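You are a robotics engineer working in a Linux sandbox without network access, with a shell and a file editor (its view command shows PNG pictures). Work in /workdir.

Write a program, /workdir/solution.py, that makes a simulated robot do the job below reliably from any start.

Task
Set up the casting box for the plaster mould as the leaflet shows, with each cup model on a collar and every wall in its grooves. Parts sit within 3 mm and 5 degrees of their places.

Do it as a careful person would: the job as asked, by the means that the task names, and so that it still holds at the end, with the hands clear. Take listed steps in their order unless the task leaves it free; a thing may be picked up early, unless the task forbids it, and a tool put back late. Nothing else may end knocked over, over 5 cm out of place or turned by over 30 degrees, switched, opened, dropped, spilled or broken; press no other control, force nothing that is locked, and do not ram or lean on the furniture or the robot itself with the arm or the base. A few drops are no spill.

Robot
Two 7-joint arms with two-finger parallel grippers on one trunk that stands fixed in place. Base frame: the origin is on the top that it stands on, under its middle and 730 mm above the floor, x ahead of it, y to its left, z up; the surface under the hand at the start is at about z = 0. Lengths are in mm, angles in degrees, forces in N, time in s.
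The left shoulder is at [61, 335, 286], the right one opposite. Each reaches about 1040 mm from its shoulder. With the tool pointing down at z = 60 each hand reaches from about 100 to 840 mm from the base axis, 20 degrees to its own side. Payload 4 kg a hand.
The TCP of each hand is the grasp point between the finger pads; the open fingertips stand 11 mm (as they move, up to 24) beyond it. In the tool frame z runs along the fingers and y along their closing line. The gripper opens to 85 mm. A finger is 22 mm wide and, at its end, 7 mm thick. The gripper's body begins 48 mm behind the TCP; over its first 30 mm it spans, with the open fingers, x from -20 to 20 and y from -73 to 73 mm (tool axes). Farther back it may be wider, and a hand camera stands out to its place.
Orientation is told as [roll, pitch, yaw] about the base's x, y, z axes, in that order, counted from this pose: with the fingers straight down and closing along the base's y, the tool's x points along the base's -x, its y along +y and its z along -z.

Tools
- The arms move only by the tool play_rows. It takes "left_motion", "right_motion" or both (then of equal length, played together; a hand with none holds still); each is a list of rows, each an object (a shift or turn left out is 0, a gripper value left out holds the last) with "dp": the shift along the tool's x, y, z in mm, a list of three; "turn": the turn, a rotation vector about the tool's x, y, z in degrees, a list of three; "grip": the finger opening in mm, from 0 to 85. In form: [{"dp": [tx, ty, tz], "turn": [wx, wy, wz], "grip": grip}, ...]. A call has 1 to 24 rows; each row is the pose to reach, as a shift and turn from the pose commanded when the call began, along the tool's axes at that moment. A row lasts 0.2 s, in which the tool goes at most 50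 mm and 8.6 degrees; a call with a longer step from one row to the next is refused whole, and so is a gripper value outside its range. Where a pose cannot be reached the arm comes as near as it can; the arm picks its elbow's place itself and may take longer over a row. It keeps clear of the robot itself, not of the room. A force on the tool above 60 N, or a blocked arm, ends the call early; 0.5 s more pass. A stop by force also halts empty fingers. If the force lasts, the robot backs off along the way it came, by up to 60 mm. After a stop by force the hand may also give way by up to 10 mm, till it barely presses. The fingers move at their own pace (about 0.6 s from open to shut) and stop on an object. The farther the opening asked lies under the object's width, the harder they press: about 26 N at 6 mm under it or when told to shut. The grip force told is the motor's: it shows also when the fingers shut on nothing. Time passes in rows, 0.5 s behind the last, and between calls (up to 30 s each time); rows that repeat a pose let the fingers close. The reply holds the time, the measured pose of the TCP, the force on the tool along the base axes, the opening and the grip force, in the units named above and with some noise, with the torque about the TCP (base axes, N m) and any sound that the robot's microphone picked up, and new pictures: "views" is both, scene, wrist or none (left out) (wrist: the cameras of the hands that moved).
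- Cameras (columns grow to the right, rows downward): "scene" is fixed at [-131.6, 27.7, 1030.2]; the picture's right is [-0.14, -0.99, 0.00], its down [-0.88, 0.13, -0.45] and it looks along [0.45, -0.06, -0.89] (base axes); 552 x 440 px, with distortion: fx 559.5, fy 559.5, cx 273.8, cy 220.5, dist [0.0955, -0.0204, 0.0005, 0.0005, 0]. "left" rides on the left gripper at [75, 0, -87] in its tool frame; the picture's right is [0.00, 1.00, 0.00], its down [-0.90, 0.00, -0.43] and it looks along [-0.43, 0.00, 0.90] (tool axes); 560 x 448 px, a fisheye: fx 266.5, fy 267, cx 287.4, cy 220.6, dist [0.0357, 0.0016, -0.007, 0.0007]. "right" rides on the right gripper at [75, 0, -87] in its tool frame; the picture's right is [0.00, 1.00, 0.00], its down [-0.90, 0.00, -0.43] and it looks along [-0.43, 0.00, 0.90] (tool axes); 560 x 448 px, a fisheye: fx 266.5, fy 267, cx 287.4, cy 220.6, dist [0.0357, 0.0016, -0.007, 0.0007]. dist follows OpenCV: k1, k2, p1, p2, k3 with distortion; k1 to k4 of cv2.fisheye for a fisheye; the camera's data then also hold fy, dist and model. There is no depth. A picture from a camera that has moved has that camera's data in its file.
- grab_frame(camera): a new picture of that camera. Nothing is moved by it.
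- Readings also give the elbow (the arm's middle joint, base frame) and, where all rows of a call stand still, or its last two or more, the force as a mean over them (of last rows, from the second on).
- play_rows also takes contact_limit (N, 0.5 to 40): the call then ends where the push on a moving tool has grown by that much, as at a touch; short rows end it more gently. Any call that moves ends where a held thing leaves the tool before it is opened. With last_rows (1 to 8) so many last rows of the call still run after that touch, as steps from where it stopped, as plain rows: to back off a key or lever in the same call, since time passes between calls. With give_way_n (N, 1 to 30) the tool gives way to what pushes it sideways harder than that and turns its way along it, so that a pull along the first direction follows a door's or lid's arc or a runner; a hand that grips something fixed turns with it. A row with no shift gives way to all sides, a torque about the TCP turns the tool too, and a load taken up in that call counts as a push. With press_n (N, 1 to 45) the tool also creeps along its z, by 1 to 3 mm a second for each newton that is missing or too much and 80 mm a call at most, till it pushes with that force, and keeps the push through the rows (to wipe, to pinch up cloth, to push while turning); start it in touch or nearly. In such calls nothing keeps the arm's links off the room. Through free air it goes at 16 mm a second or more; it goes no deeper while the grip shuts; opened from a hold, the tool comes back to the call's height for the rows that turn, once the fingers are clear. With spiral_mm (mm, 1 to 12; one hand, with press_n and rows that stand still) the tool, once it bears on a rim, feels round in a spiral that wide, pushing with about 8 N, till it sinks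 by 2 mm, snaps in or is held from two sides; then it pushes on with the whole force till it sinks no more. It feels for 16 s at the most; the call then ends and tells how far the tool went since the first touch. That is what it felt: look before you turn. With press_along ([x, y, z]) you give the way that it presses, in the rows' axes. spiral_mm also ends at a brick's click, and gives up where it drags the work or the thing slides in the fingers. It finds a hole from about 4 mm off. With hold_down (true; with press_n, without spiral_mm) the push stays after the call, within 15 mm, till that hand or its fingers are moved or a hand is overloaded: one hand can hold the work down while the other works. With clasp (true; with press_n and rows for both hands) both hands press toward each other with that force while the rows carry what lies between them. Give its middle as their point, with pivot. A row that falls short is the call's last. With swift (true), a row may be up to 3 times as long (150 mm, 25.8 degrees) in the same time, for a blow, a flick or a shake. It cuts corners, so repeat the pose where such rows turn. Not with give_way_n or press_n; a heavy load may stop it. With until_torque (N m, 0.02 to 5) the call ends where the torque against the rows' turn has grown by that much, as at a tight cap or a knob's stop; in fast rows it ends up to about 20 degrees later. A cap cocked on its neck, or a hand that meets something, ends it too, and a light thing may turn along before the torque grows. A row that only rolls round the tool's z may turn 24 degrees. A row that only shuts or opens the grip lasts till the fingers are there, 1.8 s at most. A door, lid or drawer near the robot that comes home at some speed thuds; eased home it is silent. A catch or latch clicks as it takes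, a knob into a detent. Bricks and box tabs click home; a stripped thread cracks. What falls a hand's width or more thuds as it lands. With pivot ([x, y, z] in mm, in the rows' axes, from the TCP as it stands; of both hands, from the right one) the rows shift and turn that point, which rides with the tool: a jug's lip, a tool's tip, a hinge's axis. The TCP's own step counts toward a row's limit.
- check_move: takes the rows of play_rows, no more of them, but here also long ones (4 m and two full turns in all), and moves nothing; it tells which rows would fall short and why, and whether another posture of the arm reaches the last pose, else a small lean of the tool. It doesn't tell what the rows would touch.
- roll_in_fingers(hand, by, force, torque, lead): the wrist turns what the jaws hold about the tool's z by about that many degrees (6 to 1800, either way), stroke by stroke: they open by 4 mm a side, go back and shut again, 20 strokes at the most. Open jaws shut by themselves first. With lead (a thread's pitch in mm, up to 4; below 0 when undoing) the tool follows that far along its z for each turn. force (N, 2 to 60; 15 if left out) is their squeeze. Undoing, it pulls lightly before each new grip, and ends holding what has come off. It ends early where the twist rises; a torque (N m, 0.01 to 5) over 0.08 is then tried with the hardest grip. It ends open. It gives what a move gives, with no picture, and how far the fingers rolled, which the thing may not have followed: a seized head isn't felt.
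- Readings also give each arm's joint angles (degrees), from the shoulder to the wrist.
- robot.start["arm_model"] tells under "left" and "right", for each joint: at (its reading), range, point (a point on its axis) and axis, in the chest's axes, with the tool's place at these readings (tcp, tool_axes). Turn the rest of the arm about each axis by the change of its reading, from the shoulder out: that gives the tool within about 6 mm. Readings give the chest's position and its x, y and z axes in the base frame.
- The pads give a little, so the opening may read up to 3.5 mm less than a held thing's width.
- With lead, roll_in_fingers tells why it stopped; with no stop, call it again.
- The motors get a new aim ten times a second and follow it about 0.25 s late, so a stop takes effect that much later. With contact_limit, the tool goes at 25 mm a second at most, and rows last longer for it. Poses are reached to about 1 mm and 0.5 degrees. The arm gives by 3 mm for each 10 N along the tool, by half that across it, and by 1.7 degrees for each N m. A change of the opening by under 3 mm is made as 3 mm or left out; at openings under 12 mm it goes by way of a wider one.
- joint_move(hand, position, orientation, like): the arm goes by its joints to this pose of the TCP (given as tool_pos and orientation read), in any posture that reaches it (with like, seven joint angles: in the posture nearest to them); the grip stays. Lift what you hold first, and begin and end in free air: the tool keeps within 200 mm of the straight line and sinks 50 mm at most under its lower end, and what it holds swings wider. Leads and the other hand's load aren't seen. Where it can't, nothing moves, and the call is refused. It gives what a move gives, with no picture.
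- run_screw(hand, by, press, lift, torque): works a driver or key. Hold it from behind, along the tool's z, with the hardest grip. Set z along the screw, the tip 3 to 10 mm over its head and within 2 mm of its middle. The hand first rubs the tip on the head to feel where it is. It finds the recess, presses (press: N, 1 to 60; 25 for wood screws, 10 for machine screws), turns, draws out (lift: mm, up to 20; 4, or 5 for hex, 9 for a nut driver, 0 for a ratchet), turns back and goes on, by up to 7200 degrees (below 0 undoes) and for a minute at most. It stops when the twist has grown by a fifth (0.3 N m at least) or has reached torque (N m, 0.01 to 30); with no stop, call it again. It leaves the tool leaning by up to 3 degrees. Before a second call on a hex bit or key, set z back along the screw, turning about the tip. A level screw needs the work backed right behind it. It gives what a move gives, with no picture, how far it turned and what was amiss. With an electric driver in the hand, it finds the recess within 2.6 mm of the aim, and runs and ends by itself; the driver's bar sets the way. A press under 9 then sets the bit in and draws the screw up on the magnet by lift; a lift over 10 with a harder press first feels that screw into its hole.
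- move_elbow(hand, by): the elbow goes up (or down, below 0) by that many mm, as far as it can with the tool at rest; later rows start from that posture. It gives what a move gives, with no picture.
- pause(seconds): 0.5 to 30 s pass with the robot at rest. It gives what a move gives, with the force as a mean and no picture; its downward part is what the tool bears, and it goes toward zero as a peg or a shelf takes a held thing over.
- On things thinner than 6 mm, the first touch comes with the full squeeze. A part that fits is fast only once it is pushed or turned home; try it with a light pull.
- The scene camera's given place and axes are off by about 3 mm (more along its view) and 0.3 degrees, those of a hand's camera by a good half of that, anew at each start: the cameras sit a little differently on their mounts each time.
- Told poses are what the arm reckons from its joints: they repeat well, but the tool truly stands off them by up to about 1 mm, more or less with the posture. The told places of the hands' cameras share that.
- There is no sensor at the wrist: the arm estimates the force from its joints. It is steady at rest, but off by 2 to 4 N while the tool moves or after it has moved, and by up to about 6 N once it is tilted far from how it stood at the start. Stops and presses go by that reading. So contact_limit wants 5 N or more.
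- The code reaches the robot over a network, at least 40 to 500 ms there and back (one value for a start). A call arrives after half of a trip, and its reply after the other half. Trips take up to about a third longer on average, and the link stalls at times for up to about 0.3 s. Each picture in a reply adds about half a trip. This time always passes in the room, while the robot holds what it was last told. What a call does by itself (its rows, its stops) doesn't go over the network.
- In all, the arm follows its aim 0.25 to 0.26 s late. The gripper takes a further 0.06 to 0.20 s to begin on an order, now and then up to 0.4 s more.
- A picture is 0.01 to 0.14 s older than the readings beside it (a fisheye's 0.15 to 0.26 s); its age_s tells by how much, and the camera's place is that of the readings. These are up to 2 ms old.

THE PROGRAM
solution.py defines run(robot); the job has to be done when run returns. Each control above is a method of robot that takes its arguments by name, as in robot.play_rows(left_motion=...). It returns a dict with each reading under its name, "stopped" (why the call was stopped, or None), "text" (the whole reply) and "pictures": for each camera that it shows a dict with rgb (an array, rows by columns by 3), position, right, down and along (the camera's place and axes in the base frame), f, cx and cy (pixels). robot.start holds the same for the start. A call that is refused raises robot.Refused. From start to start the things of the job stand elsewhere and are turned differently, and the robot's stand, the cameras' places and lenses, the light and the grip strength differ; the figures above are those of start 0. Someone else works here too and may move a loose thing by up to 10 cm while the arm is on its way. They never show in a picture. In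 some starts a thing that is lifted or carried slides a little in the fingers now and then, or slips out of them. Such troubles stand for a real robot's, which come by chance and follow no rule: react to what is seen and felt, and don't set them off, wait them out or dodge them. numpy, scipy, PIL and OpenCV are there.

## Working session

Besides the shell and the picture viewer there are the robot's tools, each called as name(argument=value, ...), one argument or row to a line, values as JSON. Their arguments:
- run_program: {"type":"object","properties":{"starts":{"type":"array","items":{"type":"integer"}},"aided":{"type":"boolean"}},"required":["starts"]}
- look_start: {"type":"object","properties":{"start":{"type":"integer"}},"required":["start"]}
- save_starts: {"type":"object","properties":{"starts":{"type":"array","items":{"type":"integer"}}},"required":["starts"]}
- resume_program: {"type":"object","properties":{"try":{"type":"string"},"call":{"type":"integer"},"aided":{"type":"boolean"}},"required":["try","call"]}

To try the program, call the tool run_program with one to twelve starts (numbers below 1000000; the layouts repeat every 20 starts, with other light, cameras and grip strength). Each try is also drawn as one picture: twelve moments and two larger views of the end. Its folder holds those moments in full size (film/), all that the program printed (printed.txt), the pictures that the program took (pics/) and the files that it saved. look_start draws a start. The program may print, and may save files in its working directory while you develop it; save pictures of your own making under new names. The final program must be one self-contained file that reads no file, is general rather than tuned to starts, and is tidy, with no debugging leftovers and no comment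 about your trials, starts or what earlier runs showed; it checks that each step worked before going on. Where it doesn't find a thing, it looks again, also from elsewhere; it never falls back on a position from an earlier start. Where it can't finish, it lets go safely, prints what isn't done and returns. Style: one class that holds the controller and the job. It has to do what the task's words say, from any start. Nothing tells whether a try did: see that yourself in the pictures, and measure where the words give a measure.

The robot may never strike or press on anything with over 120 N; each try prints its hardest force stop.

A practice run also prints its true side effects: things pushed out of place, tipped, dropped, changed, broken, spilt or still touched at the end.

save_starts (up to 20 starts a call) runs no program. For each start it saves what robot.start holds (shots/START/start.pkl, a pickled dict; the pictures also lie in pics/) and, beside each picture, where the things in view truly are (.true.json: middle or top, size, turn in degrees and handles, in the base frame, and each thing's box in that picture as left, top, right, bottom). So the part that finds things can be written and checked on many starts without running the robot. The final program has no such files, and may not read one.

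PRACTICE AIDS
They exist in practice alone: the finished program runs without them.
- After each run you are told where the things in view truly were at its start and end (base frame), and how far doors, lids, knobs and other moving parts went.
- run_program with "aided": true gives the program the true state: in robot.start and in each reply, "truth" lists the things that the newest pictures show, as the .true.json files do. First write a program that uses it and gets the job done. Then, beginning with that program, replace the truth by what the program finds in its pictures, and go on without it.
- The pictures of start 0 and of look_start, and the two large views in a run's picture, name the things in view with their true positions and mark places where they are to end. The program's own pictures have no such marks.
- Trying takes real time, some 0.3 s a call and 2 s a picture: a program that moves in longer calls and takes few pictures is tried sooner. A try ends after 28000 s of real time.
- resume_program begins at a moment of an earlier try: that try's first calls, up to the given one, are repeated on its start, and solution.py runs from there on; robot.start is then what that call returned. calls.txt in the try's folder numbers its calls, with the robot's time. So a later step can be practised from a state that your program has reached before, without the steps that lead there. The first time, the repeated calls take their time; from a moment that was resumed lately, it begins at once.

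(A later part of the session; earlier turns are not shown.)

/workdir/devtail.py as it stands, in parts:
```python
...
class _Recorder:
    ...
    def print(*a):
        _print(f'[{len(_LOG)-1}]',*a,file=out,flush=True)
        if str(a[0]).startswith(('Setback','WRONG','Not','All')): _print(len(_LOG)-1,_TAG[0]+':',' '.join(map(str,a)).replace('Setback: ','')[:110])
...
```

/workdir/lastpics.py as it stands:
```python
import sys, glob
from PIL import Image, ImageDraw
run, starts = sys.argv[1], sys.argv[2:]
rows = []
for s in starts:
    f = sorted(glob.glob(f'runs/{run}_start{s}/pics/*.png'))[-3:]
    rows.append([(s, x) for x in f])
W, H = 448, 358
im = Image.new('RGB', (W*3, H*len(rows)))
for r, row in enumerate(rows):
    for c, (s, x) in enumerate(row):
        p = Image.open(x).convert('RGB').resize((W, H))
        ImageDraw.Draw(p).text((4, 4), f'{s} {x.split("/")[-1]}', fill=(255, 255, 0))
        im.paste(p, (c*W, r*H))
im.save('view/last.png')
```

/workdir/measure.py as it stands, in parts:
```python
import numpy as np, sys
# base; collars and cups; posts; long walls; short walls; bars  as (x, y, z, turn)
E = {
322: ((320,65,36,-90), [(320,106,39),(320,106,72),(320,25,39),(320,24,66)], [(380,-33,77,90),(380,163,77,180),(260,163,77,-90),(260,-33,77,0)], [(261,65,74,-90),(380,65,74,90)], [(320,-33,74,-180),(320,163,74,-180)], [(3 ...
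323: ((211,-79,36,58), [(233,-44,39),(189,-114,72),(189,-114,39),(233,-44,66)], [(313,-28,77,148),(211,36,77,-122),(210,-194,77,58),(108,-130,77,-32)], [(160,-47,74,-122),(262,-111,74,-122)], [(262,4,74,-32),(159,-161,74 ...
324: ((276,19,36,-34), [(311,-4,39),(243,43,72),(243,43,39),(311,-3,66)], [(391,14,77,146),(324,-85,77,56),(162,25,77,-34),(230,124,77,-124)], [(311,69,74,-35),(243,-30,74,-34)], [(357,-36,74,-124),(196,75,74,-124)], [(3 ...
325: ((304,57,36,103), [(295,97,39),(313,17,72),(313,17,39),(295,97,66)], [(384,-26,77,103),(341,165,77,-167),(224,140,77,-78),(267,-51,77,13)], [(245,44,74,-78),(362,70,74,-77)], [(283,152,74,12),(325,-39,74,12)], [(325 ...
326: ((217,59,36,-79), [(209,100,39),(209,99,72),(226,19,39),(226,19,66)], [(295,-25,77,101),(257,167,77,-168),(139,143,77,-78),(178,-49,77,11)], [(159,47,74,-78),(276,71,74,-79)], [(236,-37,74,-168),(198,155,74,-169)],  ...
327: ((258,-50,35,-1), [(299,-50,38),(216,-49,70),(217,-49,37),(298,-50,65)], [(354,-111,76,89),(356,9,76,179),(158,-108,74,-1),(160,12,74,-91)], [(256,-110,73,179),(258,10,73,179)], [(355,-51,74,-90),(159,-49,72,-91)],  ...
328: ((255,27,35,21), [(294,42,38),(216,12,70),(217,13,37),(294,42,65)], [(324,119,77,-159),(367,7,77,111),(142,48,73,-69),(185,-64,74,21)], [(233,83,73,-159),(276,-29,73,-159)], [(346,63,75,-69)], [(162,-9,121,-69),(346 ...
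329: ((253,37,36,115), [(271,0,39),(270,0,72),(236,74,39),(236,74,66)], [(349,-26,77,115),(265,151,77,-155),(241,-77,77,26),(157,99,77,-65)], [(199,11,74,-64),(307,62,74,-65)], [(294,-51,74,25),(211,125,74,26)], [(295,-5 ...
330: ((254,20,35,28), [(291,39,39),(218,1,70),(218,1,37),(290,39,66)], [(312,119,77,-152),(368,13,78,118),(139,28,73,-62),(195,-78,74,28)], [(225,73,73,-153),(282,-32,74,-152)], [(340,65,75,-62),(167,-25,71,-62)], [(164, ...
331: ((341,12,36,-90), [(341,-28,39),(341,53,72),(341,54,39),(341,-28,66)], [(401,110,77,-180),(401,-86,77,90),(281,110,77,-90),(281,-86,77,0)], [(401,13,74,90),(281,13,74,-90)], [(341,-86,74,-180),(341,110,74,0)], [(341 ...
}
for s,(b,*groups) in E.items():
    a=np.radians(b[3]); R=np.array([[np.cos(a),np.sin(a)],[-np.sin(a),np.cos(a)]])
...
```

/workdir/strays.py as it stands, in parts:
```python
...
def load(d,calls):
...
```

View /workdir/view/last.png

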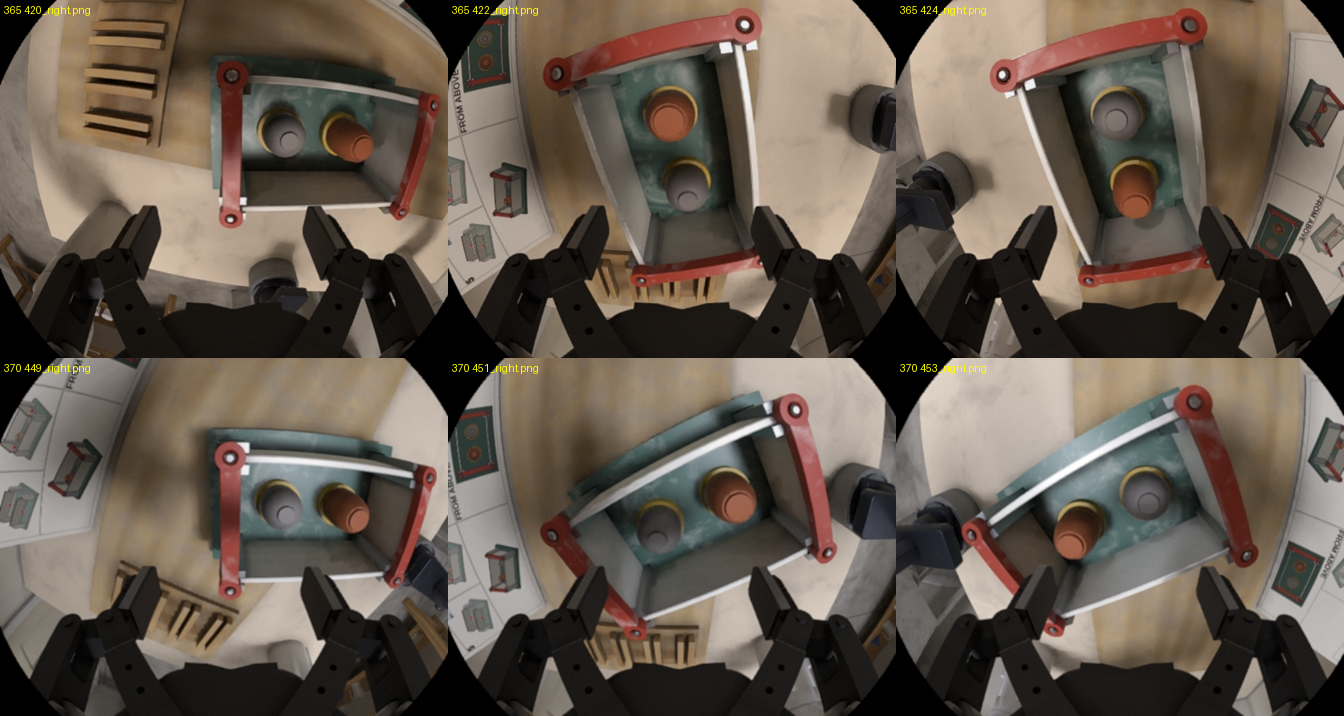

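```bash
cd /workdir && python - <<'E'
s=open('measure.py').read()
tail=s[s.index('for s,(b,*groups)'):]
head='''import numpy as np
E = {
363: ((211,-79,36,58), [(233,-44,39),(189,-114,72),(189,-113,39),(233,-45,66)], [(313,-28,77,148),(211,36,77,-122),(210,-194,77,58),(108,-130,77,-32)], [(160,-48,74,-122),(262,-111,74,-122)], [(263,4,74,-32),(159,-162,74,-31)], [(263,5,124,-32),(159,-163,124,-32)]),
364: ((276,19,36,-34), [(311,-3,39),(243,43,72),(243,43,39),(311,-3,66)], [(391,14,77,146),(324,-85,77,56),(162,25,77,-34),(230,124,77,-124)], [(311,69,74,-35),(243,-30,74,-34)], [(357,-36,74,-124),(196,74,74,-124)], [(358,-36,124,56),(194,75,124,-124)]),
365: ((304,57,36,103), [(295,97,39),(313,17,72),(313,17,39),(295,97,66)], [(384,-25,77,103),(341,166,77,-167),(224,139,77,-77),(267,-51,77,13)], [(246,44,74,-77),(363,70,74,-77)], [(283,152,74,12)], [(326,-40,124,13),(282,154,124,-167)]),
367: ((258,-50,35,-1), [(299,-51,38),(216,-50,70),(217,-49,37),(298,-51,65)], [(356,8,76,179),(354,-111,76,89),(158,-109,74,-1),(160,11,74,-90)], [(258,10,73,179),(256,-110,73,179)], [(355,-52,74,-91),(160,-48,72,-91)], [(157,-49,121,89),(356,-51,124,89)]),
368: ((255,27,35,21), [(217,12,37),(216,12,70),(293,42,38),(293,42,65)], [(325,119,77,-159),(367,7,77,111),(141,47,73,-68),(185,-64,74,21)], [(234,84,73,-159),(277,-29,73,-159)], [(346,62,75,-69),(164,-9,71,-68)], [(347,63,124,111),(161,-9,121,-69)]),
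369: ((253,37,36,116), [(271,0,39),(271,0,72),(235,74,39),(235,74,66)], [(265,151,77,-154),(349,-26,77,116),(157,99,77,-65),(241,-77,77,26)], [(199,11,74,-64),(307,62,74,-65)], [(295,-52,74,25),(211,125,74,25)], [(296,-52,124,25),(210,126,124,-155)]),
370: ((254,20,35,28), [(291,39,39),(218,1,70),(218,2,37),(290,39,66)], [(312,119,77,-152),(368,12,78,118),(139,28,73,-62),(195,-78,74,28)], [(226,73,73,-153),(281,-33,74,-152)], [(340,66,75,-62),(167,-25,71,-62)], [(165,-26,121,-63),(341,66,124,117)]),
371: ((341,12,36,-90), [(341,-29,39),(341,53,72),(341,53,39),(340,-29,66)], [(401,-86,77,90),(401,110,77,-180),(281,110,77,-90),(281,-86,77,0)], [(401,13,74,90),(281,11,74,-90)], [(340,-85,74,-180),(341,110,74,0)], [(341,112,124,-180),(341,-88,124,180)]),
}
'''
open('measure2.py','w').write(head+tail); open('measure_tail.py','w').write(tail)
E
python measure2.py; cmp solution.py final_candidate_6.py
```

```text
363 worst 1.4 mm, 1 deg
364 worst 1.9 mm, 1 deg
365 worst 1.2 mm, 1 deg
367 worst 2.0 mm, 1 deg
368 worst 2.1 mm, 1 deg
369 worst 1.6 mm, 1 deg
370 worst 1.6 mm, 1 deg
371 worst 1.1 mm, 0 deg
```

run_program(
  starts=[372,373,374,375,376,377,378,379],
)

```text
start 372: the program ran to its end; ended at 848 s after 369 calls; force stops 0; side effects: none; picture: runs/065_start372/film.png
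truly, at the start (base frame, mm): casting base middle [316.0, 12.0, 36.0], turned -89.0 degrees; model collar middle [262.0, -201.0, 19.0], turned 101.0 degrees; cup model middle [173.0, -359.0, 26.0], turned 142.0 degrees; model collar middle [270.0, -339.0, 19.0], turned 165.0 degrees; cup model middle [381.0, -340.0, 32.0], turned -63.0 degrees; corner post middle [347.0, -183.0, 68.0], turned -97.0 degrees; corner post middle [348.0, -268.0, 68.0], turned -92.0 degrees; corner post middle [432.0, -182.0, 68.0], turned 3.0 degrees; corner post middle [433.0, -267.0, 68.0], turned 8.0 degrees; long wall middle [428.0, 303.0, 66.0], turned -89.0 degrees; long wall middle [368.0, 302.0, 66.0], turned -89.0 degrees; short wall middle [308.0, 302.0, 66.0], turned -89.0 degrees; short wall middle [248.0, 301.0, 66.0], turned -89.0 degrees; tie bar middle [460.0, 123.0, 19.0], turned -91.0 degrees; tie bar middle [448.0, -39.0, 19.0], turned -81.0 degrees; wall holder middle [338.0, 302.0, 28.0], turned -89.0 degrees
truly, at the end (base frame, mm): casting base middle [316.0, 12.0, 36.0], turned -89.0 degrees; model collar middle [316.0, -29.0, 39.0], turned 102.0 degrees; cup model middle [316.0, 53.0, 72.0], turned -111.0 degrees; model collar middle [316.0, 53.0, 39.0], turned -134.0 degrees; cup model middle [316.0, -30.0, 66.0], turned -64.0 degrees; corner post middle [377.0, -85.0, 77.0], turned 90.0 degrees; corner post middle [375.0, 110.0, 77.0], turned -179.0 degrees; corner post middle [255.0, 109.0, 77.0], turned -89.0 degrees; corner post middle [257.0, -86.0, 77.0], turned 1.0 degrees; long wall middle [376.0, 12.0, 74.0], turned -89.0 degrees; long wall middle [256.0, 11.0, 74.0], turned -89.0 degrees; short wall middle [316.0, -86.0, 74.0], turned -179.0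 degrees; short wall middle [315.0, 109.0, 74.0], turned 1.0 degrees; tie bar middle [318.0, -88.0, 124.0], turned -179.0 degrees; tie bar middle [315.0, 111.0, 124.0], turned 1.0 degrees; blue t-shirt middle [328.0, -576.0, 32.0], its own corners (two of the hem, then the upper outer ends) [[249.0, -580.0, 1.0], [321.0, -572.0, 1.0], [378.0, -674.0, 1.0], [274.0, -499.0, 1.0]], the middle of its top edge [412.0, -598.0, 5.0], 20% lying open
All parts are in their places.

start 373: the program ran to its end; ended at 2336 s after 583 calls; force stops 0; side effects: none; picture: runs/065_start373/film.png
truly, at the start (base frame, mm): casting base middle [268.0, 43.0, 35.0], turned 23.0 degrees; model collar middle [277.0, -137.0, 19.0], turned -69.0 degrees; cup model middle [161.0, -237.0, 26.0], turned -176.0 degrees; model collar middle [280.0, -285.0, 19.0], turned 89.0 degrees; cup model middle [481.0, -310.0, 32.0], turned -174.0 degrees; corner post middle [350.0, -130.0, 68.0], turned -98.0 degrees; corner post middle [350.0, -215.0, 68.0], turned -93.0 degrees; corner post middle [435.0, -130.0, 68.0], turned 2.0 degrees; corner post middle [435.0, -215.0, 68.0], turned 7.0 degrees; long wall middle [435.0, 355.0, 66.0], turned -90.0 degrees; long wall middle [375.0, 355.0, 66.0], turned -90.0 degrees; short wall middle [315.0, 355.0, 66.0], turned -90.0 degrees; short wall middle [255.0, 355.0, 66.0], turned -90.0 degrees; tie bar middle [482.0, 194.0, 19.0], turned -101.0 degrees; tie bar middle [465.0, -5.0, 19.0], turned -88.0 degrees; wall holder middle [345.0, 355.0, 28.0], turned -90.0 degrees
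truly, at the end (base frame, mm): casting base middle [268.0, 43.0, 35.0], turned 23.0 degrees; model collar middle [305.0, 60.0, 39.0], turned 45.0 degrees; cup model middle [229.0, 27.0, 70.0], turned -167.0 degrees; model collar middle [230.0, 27.0, 37.0], turned 127.0 degrees; cup model middle [304.0, 60.0, 66.0], turned 164.0 degrees; corner post middle [333.0, 137.0, 77.0], turned -156.0 degrees; corner post middle [381.0, 27.0, 77.0], turned 113.0 degrees; corner post middle [201.0, -51.0, 74.0], turned 23.0 degrees; corner post middle [153.0, 59.0, 74.0], turned -67.0 degrees; long wall middle [291.0, -12.0, 74.0], turned -157.0 degrees; long wall middle [243.0, 98.0, 73.0], turned -156.0 degrees; short wall middle [356.0, 82.0, 75.0], turned -66.0 degrees; short wall middle [314.0, 241.0, 15.0], turned -175.0 degrees; tie bar middle [482.0, 194.0, 19.0], turned -101.0 degrees; tie bar middle [465.0, -5.0, 19.0], turned -88.0 degrees; blue t-shirt middle [328.0, -526.0, 32.0], its own corners (two of the hem, then the upper outer ends) [[249.0, -530.0, 1.0], [321.0, -522.0, 1.0], [377.0, -624.0, 1.0], [273.0, -449.0, 1.0]], the middle of its top edge [412.0, -548.0, 5.0], 20% lying open
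Setback: the short wall has slipped out of the fingers.
Setback: no short wall is to be seen.
Setback: no short wall is to be seen.
Setback: no short wall is to be seen.
Setback: no short wall is to be seen.
Setback: no short wall is to be seen.
Setback: no short wall is to be seen.
Setback: no short wall is to be seen.
Setback: no short wall is to be seen.
Not done: short wall, tie bar, tie bar.

start 374: the program ran to its end; ended at 964 s after 387 calls; force stops 0; side effects: none; picture: runs/065_start374/film.png
truly, at the start (base frame, mm): casting base middle [292.0, 120.0, 36.0], turned 92.0 degrees; model collar middle [260.0, -80.0, 19.0], turned -90.0 degrees; cup model middle [287.0, -260.0, 38.0], turned -63.0 degrees; model collar middle [179.0, -163.0, 7.0], turned -103.0 degrees; cup model middle [498.0, -179.0, 32.0], turned 122.0 degrees; corner post middle [350.0, -80.0, 68.0], turned -98.0 degrees; corner post middle [350.0, -165.0, 68.0], turned -93.0 degrees; corner post middle [435.0, -80.0, 68.0], turned 2.0 degrees; corner post middle [435.0, -165.0, 68.0], turned 7.0 degrees; long wall middle [435.0, 405.0, 66.0], turned -90.0 degrees; long wall middle [375.0, 405.0, 66.0], turned -90.0 degrees; short wall middle [315.0, 405.0, 66.0], turned -90.0 degrees; short wall middle [255.0, 405.0, 66.0], turned -90.0 degrees; tie bar middle [465.0, 225.0, 19.0], turned -92.0 degrees; tie bar middle [465.0, 45.0, 19.0], turned -88.0 degrees; wall holder middle [345.0, 405.0, 28.0], turned -90.0 degrees
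truly, at the end (base frame, mm): casting base middle [292.0, 120.0, 36.0], turned 92.0 degrees; model collar middle [293.0, 79.0, 39.0], turned 32.0 degrees; cup model middle [293.0, 79.0, 72.0], turned -16.0 degrees; model collar middle [291.0, 161.0, 39.0], turned -41.0 degrees; cup model middle [291.0, 161.0, 66.0], turned -40.0 degrees; corner post middle [355.0, 24.0, 77.0], turned 91.0 degrees; corner post middle [349.0, 219.0, 77.0], turned -178.0 degrees; corner post middle [235.0, 20.0, 77.0], turned 2.0 degrees; corner post middle [230.0, 216.0, 77.0], turned -88.0 degrees; long wall middle [352.0, 121.0, 74.0], turned -89.0 degrees; long wall middle [232.0, 117.0, 74.0], turned -89.0 degrees; short wall middle [296.0, 22.0, 74.0], turned 2.0 degrees; short wall middle [289.0, 217.0, 74.0], turned -178.0 degrees; tie bar middle [295.0, 20.0, 124.0], turned -178.0 degrees; tie bar middle [290.0, 219.0, 124.0], turned 2.0 degrees; blue t-shirt middle [328.0, -476.0, 32.0], its own corners (two of the hem, then the upper outer ends) [[249.0, -480.0, 1.0], [321.0, -472.0, 1.0], [377.0, -574.0, 1.0], [273.0, -399.0, 1.0]], the middle of its top edge [412.0, -498.0, 5.0], 20% lying open
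Setback: a post is not where it was.
Setback: the post has slipped out of the fingers.
All parts are in their places.

start 375: the program ran to its end; ended at 1024 s after 385 calls; force stops 0; side effects: none; picture: runs/065_start375/film.png
truly, at the start (base frame, mm): casting base middle [220.0, 72.0, 36.0], turned -109.0 degrees; model collar middle [222.0, -122.0, 19.0], turned -5.0 degrees; cup model middle [144.0, -326.0, 33.0], turned -115.0 degrees; model collar middle [210.0, -220.0, 19.0], turned -90.0 degrees; cup model middle [393.0, -322.0, 32.0], turned -100.0 degrees; corner post middle [300.0, -130.0, 68.0], turned -98.0 degrees; corner post middle [300.0, -215.0, 68.0], turned -93.0 degrees; corner post middle [385.0, -130.0, 68.0], turned 2.0 degrees; corner post middle [385.0, -215.0, 68.0], turned 7.0 degrees; long wall middle [385.0, 355.0, 66.0], turned -90.0 degrees; long wall middle [325.0, 355.0, 66.0], turned -90.0 degrees; short wall middle [265.0, 355.0, 66.0], turned -90.0 degrees; short wall middle [205.0, 355.0, 66.0], turned -90.0 degrees; tie bar middle [415.0, 175.0, 19.0], turned -92.0 degrees; tie bar middle [415.0, -5.0, 19.0], turned -88.0 degrees; wall holder middle [295.0, 355.0, 28.0], turned -90.0 degrees
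truly, at the end (base frame, mm): casting base middle [220.0, 72.0, 36.0], turned -109.0 degrees; model collar middle [234.0, 111.0, 39.0], turned 50.0 degrees; cup model middle [233.0, 111.0, 72.0], turned -151.0 degrees; model collar middle [207.0, 34.0, 39.0], turned -109.0 degrees; cup model middle [207.0, 33.0, 66.0], turned -89.0 degrees; corner post middle [309.0, 145.0, 77.0], turned 161.0 degrees; corner post middle [245.0, -40.0, 77.0], turned 71.0 degrees; corner post middle [132.0, -1.0, 77.0], turned -19.0 degrees; corner post middle [195.0, 184.0, 77.0], turned -109.0 degrees; long wall middle [277.0, 52.0, 74.0], turned 71.0 degrees; long wall middle [164.0, 91.0, 74.0], turned -109.0 degrees; short wall middle [252.0, 164.0, 74.0], turned 161.0 degrees; short wall middle [189.0, -21.0, 74.0], turned 161.0 degrees; tie bar middle [188.0, -22.0, 124.0], turned -19.0 degrees; tie bar middle [253.0, 166.0, 124.0], turned -19.0 degrees; blue t-shirt middle [278.0, -526.0, 32.0], its own corners (two of the hem, then the upper outer ends) [[199.0, -530.0, 1.0], [271.0, -522.0, 1.0], [327.0, -624.0, 1.0], [223.0, -449.0, 1.0]], the middle of its top edge [362.0, -548.0, 5.0], 20% lying open
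All parts are in their places.

start 376: the program ran to its end; ended at 854 s after 362 calls; force stops 0; side effects: none; picture: runs/065_start376/film.png
truly, at the start (base frame, mm): casting base middle [254.0, -81.0, 35.0], turned 24.0 degrees; model collar middle [260.0, -280.0, 19.0], turned -90.0 degrees; cup model middle [235.0, -483.0, 38.0], turned -44.0 degrees; model collar middle [242.0, -367.0, 19.0], turned -177.0 degrees; cup model middle [435.0, -429.0, 32.0], turned 74.0 degrees; corner post middle [350.0, -280.0, 68.0], turned -98.0 degrees; corner post middle [350.0, -365.0, 68.0], turned -93.0 degrees; corner post middle [435.0, -280.0, 68.0], turned 2.0 degrees; corner post middle [435.0, -365.0, 68.0], turned 7.0 degrees; long wall middle [435.0, 205.0, 66.0], turned -90.0 degrees; long wall middle [375.0, 205.0, 66.0], turned -90.0 degrees; short wall middle [315.0, 205.0, 66.0], turned -90.0 degrees; short wall middle [255.0, 205.0, 66.0], turned -90.0 degrees; tie bar middle [465.0, 25.0, 19.0], turned -92.0 degrees; tie bar middle [465.0, -155.0, 19.0], turned -88.0 degrees; mould board middle [360.0, -85.0, 6.0], turned -90.0 degrees
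truly, at the end (base frame, mm): casting base middle [253.0, -81.0, 35.0], turned 23.0 degrees; model collar middle [291.0, -65.0, 39.0], turned -81.0 degrees; cup model middle [215.0, -97.0, 70.0], turned 43.0 degrees; model collar middle [216.0, -97.0, 37.0], turned -93.0 degrees; cup model middle [291.0, -65.0, 66.0], turned 158.0 degrees; corner post middle [366.0, -97.0, 77.0], turned 113.0 degrees; corner post middle [318.0, 13.0, 77.0], turned -157.0 degrees; corner post middle [187.0, -175.0, 74.0], turned 23.0 degrees; corner post middle [139.0, -65.0, 73.0], turned -66.0 degrees; long wall middle [276.0, -135.0, 73.0], turned -157.0 degrees; long wall middle [229.0, -26.0, 73.0], turned -157.0 degrees; short wall middle [342.0, -42.0, 75.0], turned -67.0 degrees; tie bar middle [161.0, -121.0, 121.0], turned -67.0 degrees; tie bar middle [342.0, -41.0, 124.0], turned 113.0 degrees; blue t-shirt middle [328.0, -676.0, 32.0], its own corners (two of the hem, then the upper outer ends) [[249.0, -680.0, 1.0], [321.0, -672.0, 1.0], [378.0, -774.0, 1.0], [274.0, -599.0, 1.0]], the middle of its top edge [412.0, -698.0, 5.0], 20% lying open; wall holder middle [345.0, 205.0, 28.0], turned -90.0 degrees
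All parts are in their places.

start 377: the program ran to its end; ended at 858 s after 365 calls; force stops 0; side effects: none; picture: runs/065_start377/film.png
truly, at the start (base frame, mm): casting base middle [310.0, 15.0, 36.0], turned 104.0 degrees; model collar middle [265.0, -201.0, 19.0], turned 88.0 degrees; cup model middle [192.0, -375.0, 33.0], turned 180.0 degrees; model collar middle [218.0, -294.0, 19.0], turned -149.0 degrees; cup model middle [371.0, -349.0, 32.0], turned -73.0 degrees; corner post middle [349.0, -194.0, 68.0], turned -98.0 degrees; corner post middle [349.0, -279.0, 68.0], turned -93.0 degrees; corner post middle [434.0, -194.0, 68.0], turned 2.0 degrees; corner post middle [434.0, -279.0, 68.0], turned 7.0 degrees; long wall middle [437.0, 291.0, 66.0], turned -90.0 degrees; long wall middle [377.0, 291.0, 66.0], turned -90.0 degrees; short wall middle [317.0, 291.0, 66.0], turned -90.0 degrees; short wall middle [257.0, 292.0, 66.0], turned -90.0 degrees; tie bar middle [466.0, 111.0, 19.0], turned -92.0 degrees; tie bar middle [465.0, -69.0, 19.0], turned -88.0 degrees; mould board middle [360.0, 1.0, 6.0], turned -90.0 degrees
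truly, at the end (base frame, mm): casting base middle [310.0, 15.0, 36.0], turned 104.0 degrees; model collar middle [300.0, 55.0, 39.0], turned 102.0 degrees; cup model middle [320.0, -24.0, 72.0], turned -46.0 degrees; model collar middle [321.0, -24.0, 39.0], turned -75.0 degrees; cup model middle [300.0, 55.0, 66.0], turned 91.0 degrees; corner post middle [392.0, -65.0, 77.0], turned 104.0 degrees; corner post middle [344.0, 125.0, 77.0], turned -166.0 degrees; corner post middle [228.0, 95.0, 77.0], turned -76.0 degrees; corner post middle [276.0, -94.0, 77.0], turned 14.0 degrees; long wall middle [368.0, 31.0, 74.0], turned -76.0 degrees; long wall middle [252.0, 1.0, 74.0], turned -76.0 degrees; short wall middle [286.0, 110.0, 74.0], turned 14.0 degrees; short wall middle [334.0, -80.0, 74.0], turned 14.0 degrees; tie bar middle [335.0, -81.0, 124.0], turned 14.0 degrees; tie bar middle [286.0, 113.0, 124.0], turned 14.0 degrees; blue t-shirt middle [328.0, -576.0, 32.0], its own corners (two of the hem, then the upper outer ends) [[249.0, -580.0, 1.0], [321.0, -572.0, 1.0], [378.0, -674.0, 1.0], [274.0, -499.0, 1.0]], the middle of its top edge [412.0, -598.0, 5.0], 20% lying open
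All parts are in their places.

start 378: the program ran to its end; ended at 965 s after 400 calls; force stops 0; side effects: none; picture: runs/065_start378/film.png
truly, at the start (base frame, mm): casting base middle [267.0, 51.0, 36.0], turned -47.0 degrees; model collar middle [264.0, -179.0, 19.0], turned -78.0 degrees; cup model middle [316.0, -358.0, 38.0], turned -19.0 degrees; model collar middle [201.0, -260.0, 16.0], turned -176.0 degrees; cup model middle [392.0, -351.0, 32.0], turned 38.0 degrees; corner post middle [348.0, -166.0, 68.0], turned -97.0 degrees; corner post middle [349.0, -251.0, 68.0], turned -92.0 degrees; corner post middle [433.0, -165.0, 68.0], turned 3.0 degrees; corner post middle [434.0, -250.0, 68.0], turned 8.0 degrees; long wall middle [429.0, 320.0, 66.0], turned -89.0 degrees; long wall middle [369.0, 319.0, 66.0], turned -89.0 degrees; short wall middle [309.0, 319.0, 66.0], turned -89.0 degrees; short wall middle [249.0, 318.0, 66.0], turned -89.0 degrees; tie bar middle [461.0, 140.0, 19.0], turned -91.0 degrees; tie bar middle [447.0, -61.0, 19.0], turned 90.0 degrees; wall holder middle [339.0, 319.0, 28.0], turned -89.0 degrees
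truly, at the end (base frame, mm): casting base middle [267.0, 51.0, 36.0], turned -47.0 degrees; model collar middle [240.0, 81.0, 39.0], turned 69.0 degrees; cup model middle [240.0, 81.0, 72.0], turned 69.0 degrees; model collar middle [295.0, 21.0, 39.0], turned -134.0 degrees; cup model middle [296.0, 21.0, 66.0], turned 95.0 degrees; corner post middle [290.0, -62.0, 77.0], turned 43.0 degrees; corner post middle [378.0, 19.0, 77.0], turned 132.0 degrees; corner post middle [157.0, 82.0, 77.0], turned -47.0 degrees; corner post middle [245.0, 163.0, 77.0], turned -137.0 degrees; long wall middle [312.0, 91.0, 74.0], turned -47.0 degrees; long wall middle [224.0, 10.0, 74.0], turned -47.0 degrees; short wall middle [334.0, -22.0, 74.0], turned -137.0 degrees; short wall middle [201.0, 122.0, 74.0], turned 43.0 degrees; tie bar middle [335.0, -23.0, 124.0], turned 43.0 degrees; tie bar middle [200.0, 124.0, 124.0], turned 43.0 degrees; blue t-shirt middle [328.0, -576.0, 32.0], its own corners (two of the hem, then the upper outer ends) [[249.0, -580.0, 1.0], [321.0, -572.0, 1.0], [378.0, -674.0, 1.0], [274.0, -499.0, 1.0]], the middle of its top edge [412.0, -598.0, 5.0], 20% lying open
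Setback: the tie bar has slipped out of the fingers.
Setback: the tie bar is not where it was.
All parts are in their places.

start 379: the program ran to its end; ended at 966 s after 387 calls; force stops 0; side effects: none; picture: runs/065_start379/film.png
truly, at the start (base frame, mm): casting base middle [320.0, 15.0, 36.0], turned -90.0 degrees; model collar middle [260.0, -180.0, 19.0], turned -90.0 degrees; cup model middle [174.0, -277.0, 26.0], turned 23.0 degrees; model collar middle [175.0, -359.0, 7.0], turned 2.0 degrees; cup model middle [448.0, -318.0, 32.0], turned 179.0 degrees; corner post middle [350.0, -180.0, 68.0], turned -98.0 degrees; corner post middle [350.0, -265.0, 68.0], turned -93.0 degrees; corner post middle [435.0, -180.0, 68.0], turned 2.0 degrees; corner post middle [435.0, -265.0, 68.0], turned 7.0 degrees; long wall middle [435.0, 305.0, 66.0], turned -90.0 degrees; long wall middle [375.0, 305.0, 66.0], turned -90.0 degrees; short wall middle [315.0, 305.0, 66.0], turned -90.0 degrees; short wall middle [255.0, 305.0, 66.0], turned -90.0 degrees; tie bar middle [465.0, 125.0, 19.0], turned -92.0 degrees; tie bar middle [447.0, -57.0, 19.0], turned 95.0 degrees; wall holder middle [345.0, 305.0, 28.0], turned -90.0 degrees
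truly, at the end (base frame, mm): casting base middle [320.0, 15.0, 36.0], turned -90.0 degrees; model collar middle [320.0, 57.0, 39.0], turned -60.0 degrees; cup model middle [320.0, 57.0, 72.0], turned 68.0 degrees; model collar middle [320.0, -26.0, 39.0], turned 95.0 degrees; cup model middle [320.0, -26.0, 66.0], turned 25.0 degrees; corner post middle [380.0, -82.0, 77.0], turned 90.0 degrees; corner post middle [380.0, 113.0, 77.0], turned 180.0 degrees; corner post middle [260.0, 113.0, 77.0], turned -90.0 degrees; corner post middle [260.0, -83.0, 77.0], turned 0.0 degrees; long wall middle [380.0, 15.0, 74.0], turned 90.0 degrees; long wall middle [260.0, 14.0, 74.0], turned -90.0 degrees; short wall middle [320.0, -82.0, 74.0], turned -180.0 degrees; short wall middle [320.0, 113.0, 74.0], turned 0.0 degrees; tie bar middle [321.0, -85.0, 124.0], turned -180.0 degrees; tie bar middle [320.0, 115.0, 124.0], turned 0.0 degrees; blue t-shirt middle [328.0, -576.0, 32.0], its own corners (two of the hem, then the upper outer ends) [[249.0, -580.0, 1.0], [321.0, -572.0, 1.0], [378.0, -674.0, 1.0], [274.0, -499.0, 1.0]], the middle of its top edge [412.0, -598.0, 5.0], 20% lying open
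Setback: the post has slipped out of the fingers.
All parts are in their places.
```

```bash
cd /workdir && cmp solution.py final_candidate_6.py && echo same && python lastpics.py 065 376 378 && grep -n "^WALL\|^BAR\|^POST\|^BASE\|^BOARD\|^TABLE\|^HOLDER" -A1 src/b_shapes.py | cut -c1-170 | head -30
```

```text
same
4:BOARD = Record(length=840.0, width=300.0, top=12.0)
5:BASE = Record(length=250.0, width=174.0, top=20.0, floor=9.0, socket=27.3, socket_x=97.4, socket_y=59.5,
6-              pin_x=41.0, pin_radius=4.85, pin_top=48.0)
--
8:POST = Record(half=13.0, height=97.0, chamfer=2.0, groove=5.0, groove_depth=7.0, pin=-2.0, pin_radius=4.0,
9-              pin_top=111.0)
10:WALL = Record(long=182.0, short=106.0, thickness=6.0, height=84.0)
11:HOLDER = Record(floor=12.0, bay=((-62, 62), (-30, 30), (-12, 21)))
12:BAR = Record(hole_x=62.0, hole=4.5, end=11.5, height=13.0, half=8.0)
13-RED_PROFILE = ((23.9, 0), (23.8, 16), (23.2, 24), (21.8, 32), (19.4, 40), (15.5, 47), (13.1, 48), (12.3, 51))
```

View /workdir/view/last.png

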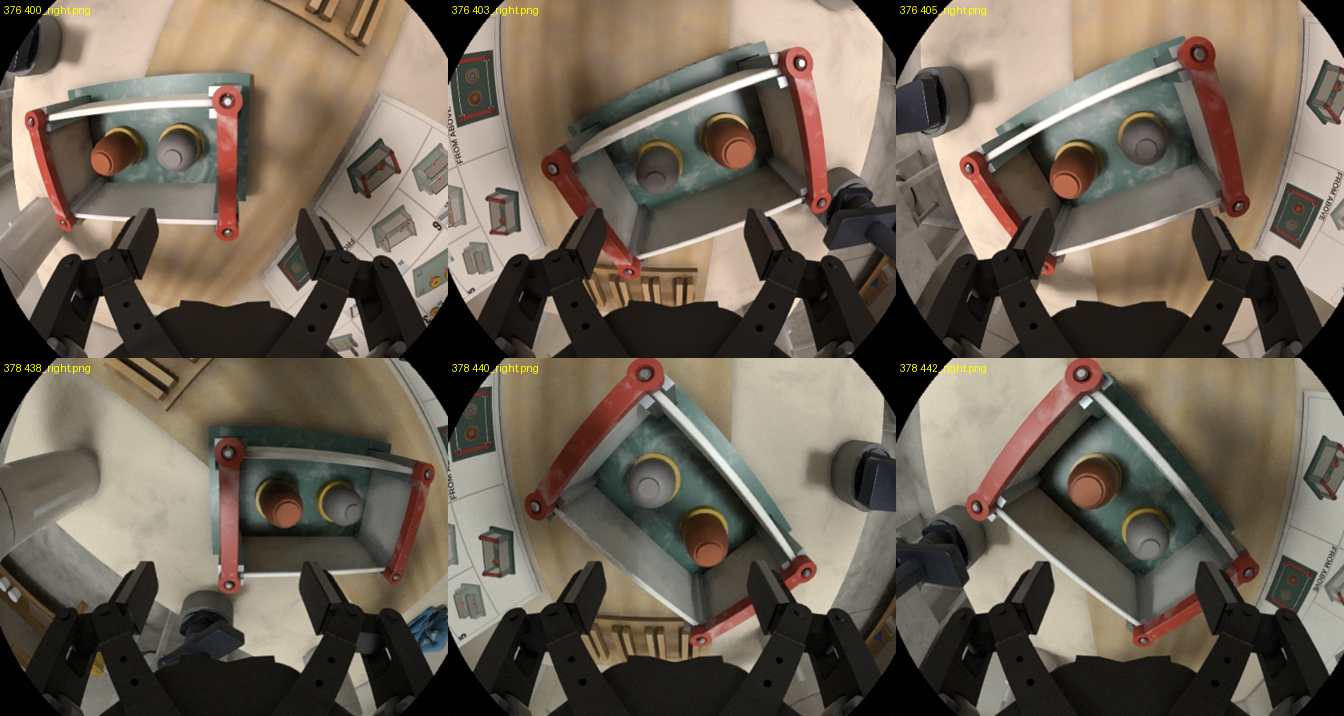

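View /workdir/runs/065_start373/film.png

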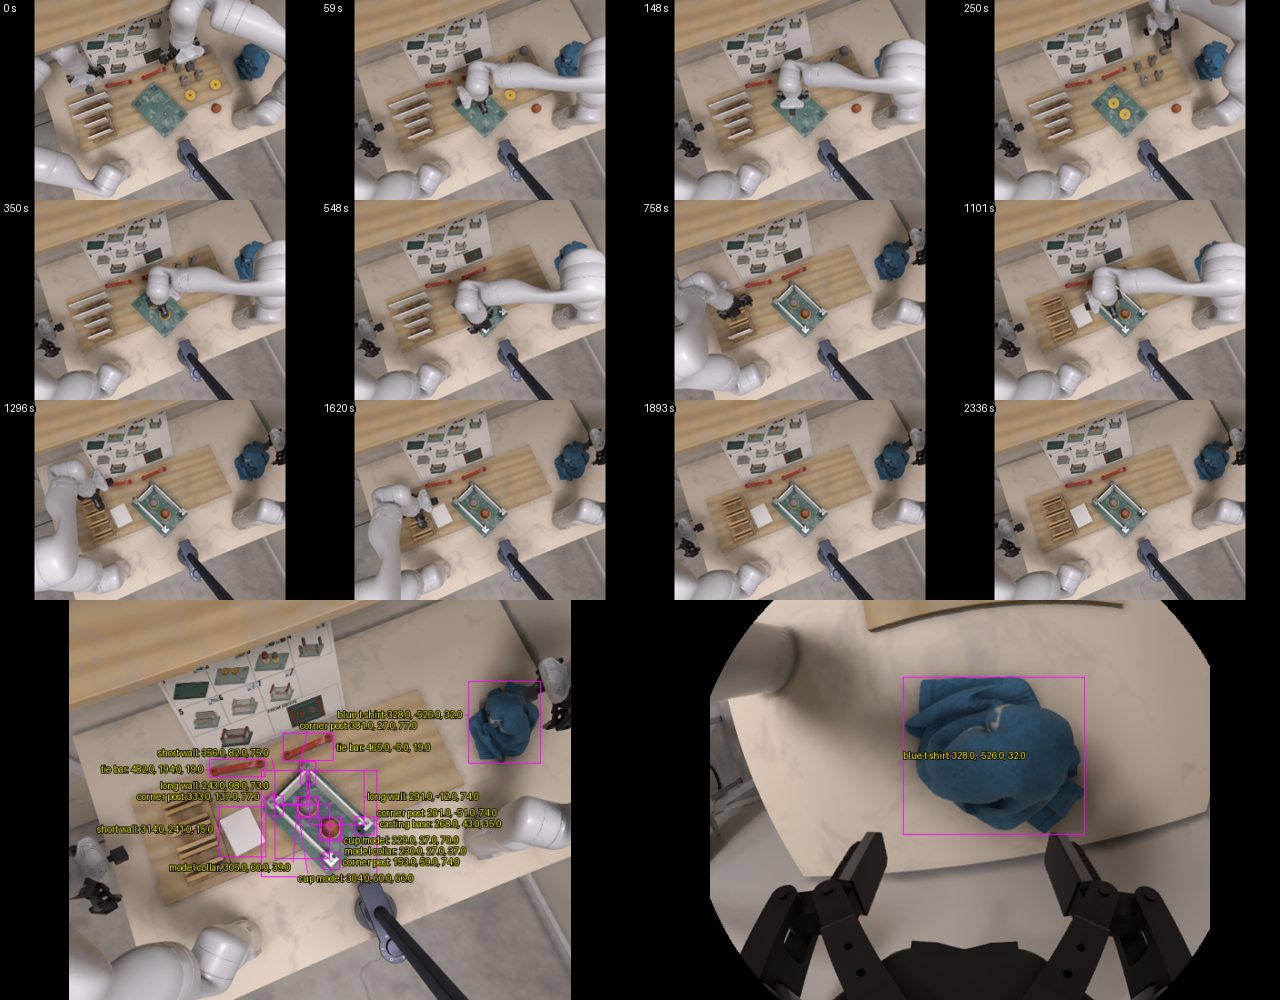

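```bash
cd /workdir && echo "tries since run 030:"; ls -d runs/0[3-6]*_start* | wc -l; echo "wall slips:"; grep -l "wall has slipped" runs/0[3-6]*/printed.txt | sed 's/runs.//;s/.printed.txt//' | tr '\n' ' '; echo; echo "not done:"; grep -H "Not done" runs/0[3-6]*/printed.txt | sed 's/runs.//;s/.printed.txt//' | cut -c1-110; python - <<'E'
import json,glob
for f in sorted(glob.glob('shots/0/pics/*.true.json'))[:3]:
    d=json.load(open(f)); d=d if isinstance(d,list) else d.get('things',d)
    for t in d:
        if 'wall' in str(t.get('name')): print({k:v for k,v in t.items() if k not in ('box',)})
    break
E
```

```text
tries since run 030:
138
wall slips:
033_start256 043_start320 045_start336 057_start359 064_start365 065_start373 
not done:
038_start301:Not done: collar, red cup, grey cup, post, post, post, post, long wall, long wall, short wall, sh
038_start302:Not done: collar, red cup, grey cup, post, post, post, post, long wall, long wall, short wall, sh
038_start304:Not done: post.
040_start1:177 search: Not done: red cup, post, post, post, post, long wall, long wall, short wall, short wall
040_start2:302 approach grey cup: Not done: grey cup, post, post, post, post, long wall, long wall, short wall
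040_start5:416 search: Not done: post, long wall, long wall, short wall, short wall, tie bar, tie bar.
040_start9:340 search: Not done: post, post, long wall, long wall, short wall, short wall, tie bar, tie bar.
041_start0:269 recover: Not done: post, post, long wall, long wall, short wall, short wall, tie bar, tie bar.
041_start12:200 search: Not done: grey cup, post, post, post, post, long wall, long wall, short wall, short wa
041_start3:246 search: Not done: post, post, post, long wall, long wall, short wall, short wall, tie bar, tie 
045_start337:Not done: red cup, post, post, post, post, long wall, long wall, short wall, short wall, tie bar,
049_start346:Not done: post, post, long wall, tie bar, tie bar.
057_start355:Not done: tie bar.
065_start373:Not done: short wall, tie bar, tie bar.
{'name': 'long wall', 'centre': [435.0, 255.0, 66.0], 'size': [182.0, 6.0, 84.0], 'yaw': -90.0, 'tilt': 0, 'foot_top_z': [24.0, 109.0]}
{'name': 'long wall', 'centre': [375.0, 255.0, 66.0], 'size': [182.0, 6.0, 84.0], 'yaw': -90.0, 'tilt': 0, 'foot_top_z': [24.0, 109.0]}
{'name': 'short wall', 'centre': [315.0, 255.0, 66.0], 'size': [106.0, 6.0, 84.0], 'yaw': -90.0, 'tilt': 0, 'foot_top_z': [24.0, 109.0]}
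{'name': 'short wall', 'centre': [255.0, 255.0, 66.0], 'size': [106.0, 6.0, 84.0], 'yaw': -90.0, 'tilt': 0, 'foot_top_z': [24.0, 109.0]}
{'name': 'wall holder', 'centre': [345.0, 255.0, 28.0], 'size': [120.0, 226.0, 32.0], 'yaw': -90.0, 'tilt': 0, 'foot_top_z': [12.0, 44.0]}
```

```bash
cd /workdir && cat src/f_plan.py && sed -n 1,131p src/b_shapes.py | grep -n "def shape\|def wall_shape\|def post_shape" -A17 | cut -d- -f2- | cut -c1-130
```

```text
# ---------------------------------------------------------------- grips and places

def grasps(width, low, headings, leans, offsets=(0,), rolls=(0,), rest=np.eye(4)):
    """Ways to hold a part, with the fingertips so low on it as it lies in that rest.

    Each has the tool's pose in the part's frame and the part's grip in the tool's frame. The hand leans in the plane
    of its pads; where it also rolls across that plane, the shutting pads turn the part along.
    """
    found = []
    for lean, offset, heading, roll in product(leans, offsets, headings, rolls):
        slant, lift = np.sin(np.radians(lean)), (width / 2 + 10) * abs(np.sin(np.radians(roll)))
        pads = inverse(rest) @ turn(z=heading) @ shift(offset, 0, low + 8)
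        tool = shift(-8 * slant, 0, 11 * abs(slant) - 8 + lift) @ turn(y=lean) @ TOOL_DOWN @ shift(z=-fingertip(width))
        found.append(Record(tool=pads @ shift(z=-4) @ turn(x=roll) @ shift(z=4) @ tool, grip=inverse(pads @ tool),
                            pads=pads, width=width, cost=0.7 * abs(lean) + 0.7 * abs(offset) + 3 * abs(roll),
                            style=(width, lean, offset, heading * (len(headings) <= 4))))
    return found


ALL_ROUND = range(0, 360, 15)
LEANS = (0, 15, -15, 25, -25, 35, -35, 45, -45)
STEEP_LEANS = LEANS + (55, -55, 65, -65, 72, 90, -90, 105, -105, 120, -120, 135, -135)
OFFSETS = (0, 15, -15, 30, -30)
GRASPS = {"collar": grasps(56, 3, ALL_ROUND, STEEP_LEANS), "red cup": grasps(48, 5, ALL_ROUND, STEEP_LEANS),
          "grey cup": grasps(48, 5, ALL_ROUND, STEEP_LEANS),
          "post": grasps(26, 64, (0, 90, 180, 270), STEEP_LEANS, (0, 4, -4)),
          "long wall": grasps(6, 54, (0, 180), LEANS, OFFSETS), "short wall": grasps(6, 54, (0, 180), LEANS, OFFSETS),
          "tie bar": (grasps(16, 2.5, (0, 180), LEANS, OFFSETS, (0, 6, -6, 12, -12)) +
                      grasps(13, 12.5, (0, 180), LEANS, OFFSETS, (0, 6, -6), SHAPES["tie bar"].fallen.pose))}


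def reluctance(hand, part, way):
    """What speaks against a grasp at first sight: its own cost, a reach across, and a slant to get at a fallen part."""
    across = np.clip(-0.25 * SIDES[hand] * part.pose[1, 3], 0, 35)
    slant = max(0, tilt_of(way.tool) - tilt_of(part.pose @ way.tool))
    return way.cost + across + 1.5 * slant * has_fallen(part.pose)


def make_place(kind, seat, entry, headings, posts=()):
    """Entry is the height above its seat at which a part first meets the box; posts are the corners that it spans."""
    return Record(kind=kind, seat=seat, entry=entry, headings=headings, posts=posts, part=None, seen=seat)


def make_places():
    """The places on the base, step by step as the leaflet has them."""
    x, y, collar_top, post_top = BASE.socket_x, BASE.socket_y, BASE.top + COLLAR.height, BASE.floor + POST.height
    corners = [make_place("post", shift(a * x, b * y, BASE.floor) @ turn(z=yaw), BASE.top - BASE.floor, (0,))
               for a, b, yaw in ((-1, -1, 0), (1, -1, 90), (1, 1, 180), (-1, 1, 270))]
    sides = [(shift(y=-y), corners[:2]), (shift(y=y), corners[2:])]
    ends = [(shift(x=x) @ turn(z=90), corners[1:3]), (shift(x=-x) @ turn(z=90), corners[::3])]
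    pins = [shift(a * BASE.pin_x) for a in (-1, 1)]
    collars = [make_place("collar", pin @ shift(z=BASE.top), BASE.pin_top - BASE.top, ALL_ROUND) for pin in pins]
    cups = [make_place(kind, pin @ shift(z=collar_top), BASE.pin_top - collar_top, ALL_ROUND)
            for kind, pin in zip(("red cup", "grey cup"), pins)]
    walls = [[make_place(kind, seat @ shift(z=BASE.top), post_top - BASE.top, (0, 180), posts) for seat, posts in spans]
             for kind, spans in (("long wall", sides), ("short wall", ends))]
    bars = [make_place("tie bar", shift(np.sign(seat[0, 3]) * -POST.pin, 0, post_top) @ seat,
                       POST.pin_top - POST.height, (0, 180), posts) for seat, posts in ends]
    return [collars, cups, corners, *walls, bars]


def stands_for(kind, board, base, blockers):
    """Places on clear spots of the board: first those to stand a part up, then those to lay it down handier.

    A bar that stood on its edge is set down aslant, so that it sinks onto its face.
    """
    form = SHAPES[kind]
    slants, room = [np.eye(4)], form.solids[0].radius + 12
    if kind == "tie bar":
        slants, room = [shift(z=6.2) @ turn(x=slant) for slant in (45, -45)], 45
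    if "wall" not in kind:
        yield [make_place(kind, inverse(base) @ spot, 0, range(0, 360, 45))
               for spot in clear_spots(board, blockers, max(45, form.skin[:, 0].max() + 12))]
    if form.fallen:
        poses = [spot @ turn(z=yaw) @ slant @ form.fallen.pose
                 for spot, yaw, slant in product(clear_spots(board, blockers, room), (90, -90), slants)]
        yield [make_place(kind, inverse(base) @ pose, 0, range(0, 360, form.period or 15))
               for pose in poses if clearances(carry(pose, form.skin), blockers, 9).min() > 8]


def seat_of(place):
    """A place's seat on the base, moved along with the tops of its posts as they were last seen to stand."""
    if not place.posts:
        return place.seat
    top = (0, 0, POST.height)
    due, seen = (np.array([carry(inverse(place.seat) @ pose, top) for pose in poses]) for poses in
                 ([post.seat for post in place.posts], [post.seen for post in place.posts]))
    x, y, _ = (seen - due).mean(axis=0)
    return place.seat @ shift(x, y) @ turn(z=np.degrees(np.diff(seen[:, 1] - due[:, 1])[0] / np.diff(due[:, 0])[0]))


def is_home(place, seat):
    """Whether a part's seat on the base is its place. Sockets, grooves and pins leave it no room to turn there."""
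    relative, middle = inverse(place.seat) @ seat, SHAPES[place.kind].middle
    return np.linalg.norm(carry(relative, middle) - middle) < 4 and tilt_of(relative) < 5


def squared(grip, planned):
    """A part's pose in the tool frame once the pads have shut on it: they centre it and turn it to their faces."""
    x, _, z, _, pitch, _ = step_between(np.eye(4), grip @ inverse(planned))
    return shift(x, 0, z) @ turn(y=pitch) @ planned
55:def shape(solids, edges, tint, period, flanks=(), girth=None, fallen=None, handicap=0.0):
    """A part's model.

    The tint is the logarithm of red over green and of green over blue. The part looks alike, or nearly, when it is
    turned by the period; 0 stands for a round one. The girth is its outline from above, where its edges don't give it.
    Upright and fallen are its rests: poses on the origin, each with its girth and period. The handicap is taken off
    the support of an outline so plain that other things bear out much of it.
    """
    edges, middle = np.vstack(edges), solids[0].middle
    surface = np.vstack([skin(body, max(5.0, body.radius / 20)) for body in solids])
    upright = Record(pose=np.eye(4), girth=edges if girth is None else np.vstack(girth), period=period)
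    return Record(solids=solids, edges=edges, flanks=np.vstack([np.zeros((0, 6)), *flanks]), skin=surface,
                  middle=middle, core=middle + 0.65 * (surface[::1 + len(surface) // 150] - middle),
                  tint=np.array(tint), leeway=0.21 + 0.2 * np.hypot(*tint), period=period, upright=upright,
                  fallen=fallen, handicap=handicap)


def on_its_side(profile, level):
-
110:def post_shape():
    """The grooves lie in the faces toward +x and +y."""
    h, g, d = POST.half, POST.groove, POST.half - POST.groove_depth
    top = [(-h, -h), (h, -h), (h, -g), (d, -g), (d, g), (h, g), (h, h), (g, h), (g, d), (-g, d), (-g, h), (-h, h)]
    pin = ((POST.pin_radius, POST.height), (POST.pin_radius, POST.pin_top))
    edges = [loop(top, POST.height, 1.5), loop(rectangle(h, h), POST.chamfer, 1.5),
             uprights(rectangle(h, h), POST.chamfer, POST.height, 4),
             circle(POST.pin_radius, POST.pin_top - 0.7, 12, POST.pin, POST.pin)]
    return shape([box((-h, h), (-h, h), (0, POST.height)), revolved(pin, POST.pin, POST.pin)], edges, (-0.02, -0.02),
                 90, [flank(pin, 3, POST.pin, POST.pin)], [loop(rectangle(h, h), z, 2) for z in (0, POST.height)],
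                 on_its_side(((h, 0), (h, POST.height)), 2 * h))


123:def wall_shape(length, handicap):
    x, y = length / 2, WALL.thickness / 2
    top = [loop(rectangle(x, y), WALL.height, 3)]
    top += [line((a * x, -y, WALL.height), (a * x, y, WALL.height), 0.6) for a in (-1, 1)]
    ends = [uprights(rectangle(x, y), 20, WALL.height, 4)] + [line((a * x, -y, 0), (a * x, y, 0), 1) for a in (-1, 1)]
    return shape([box((-x, x), (-y, y), (0, WALL.height))], top + ends, (-0.03, -0.04), 180, girth=top,
                 handicap=handicap)
```

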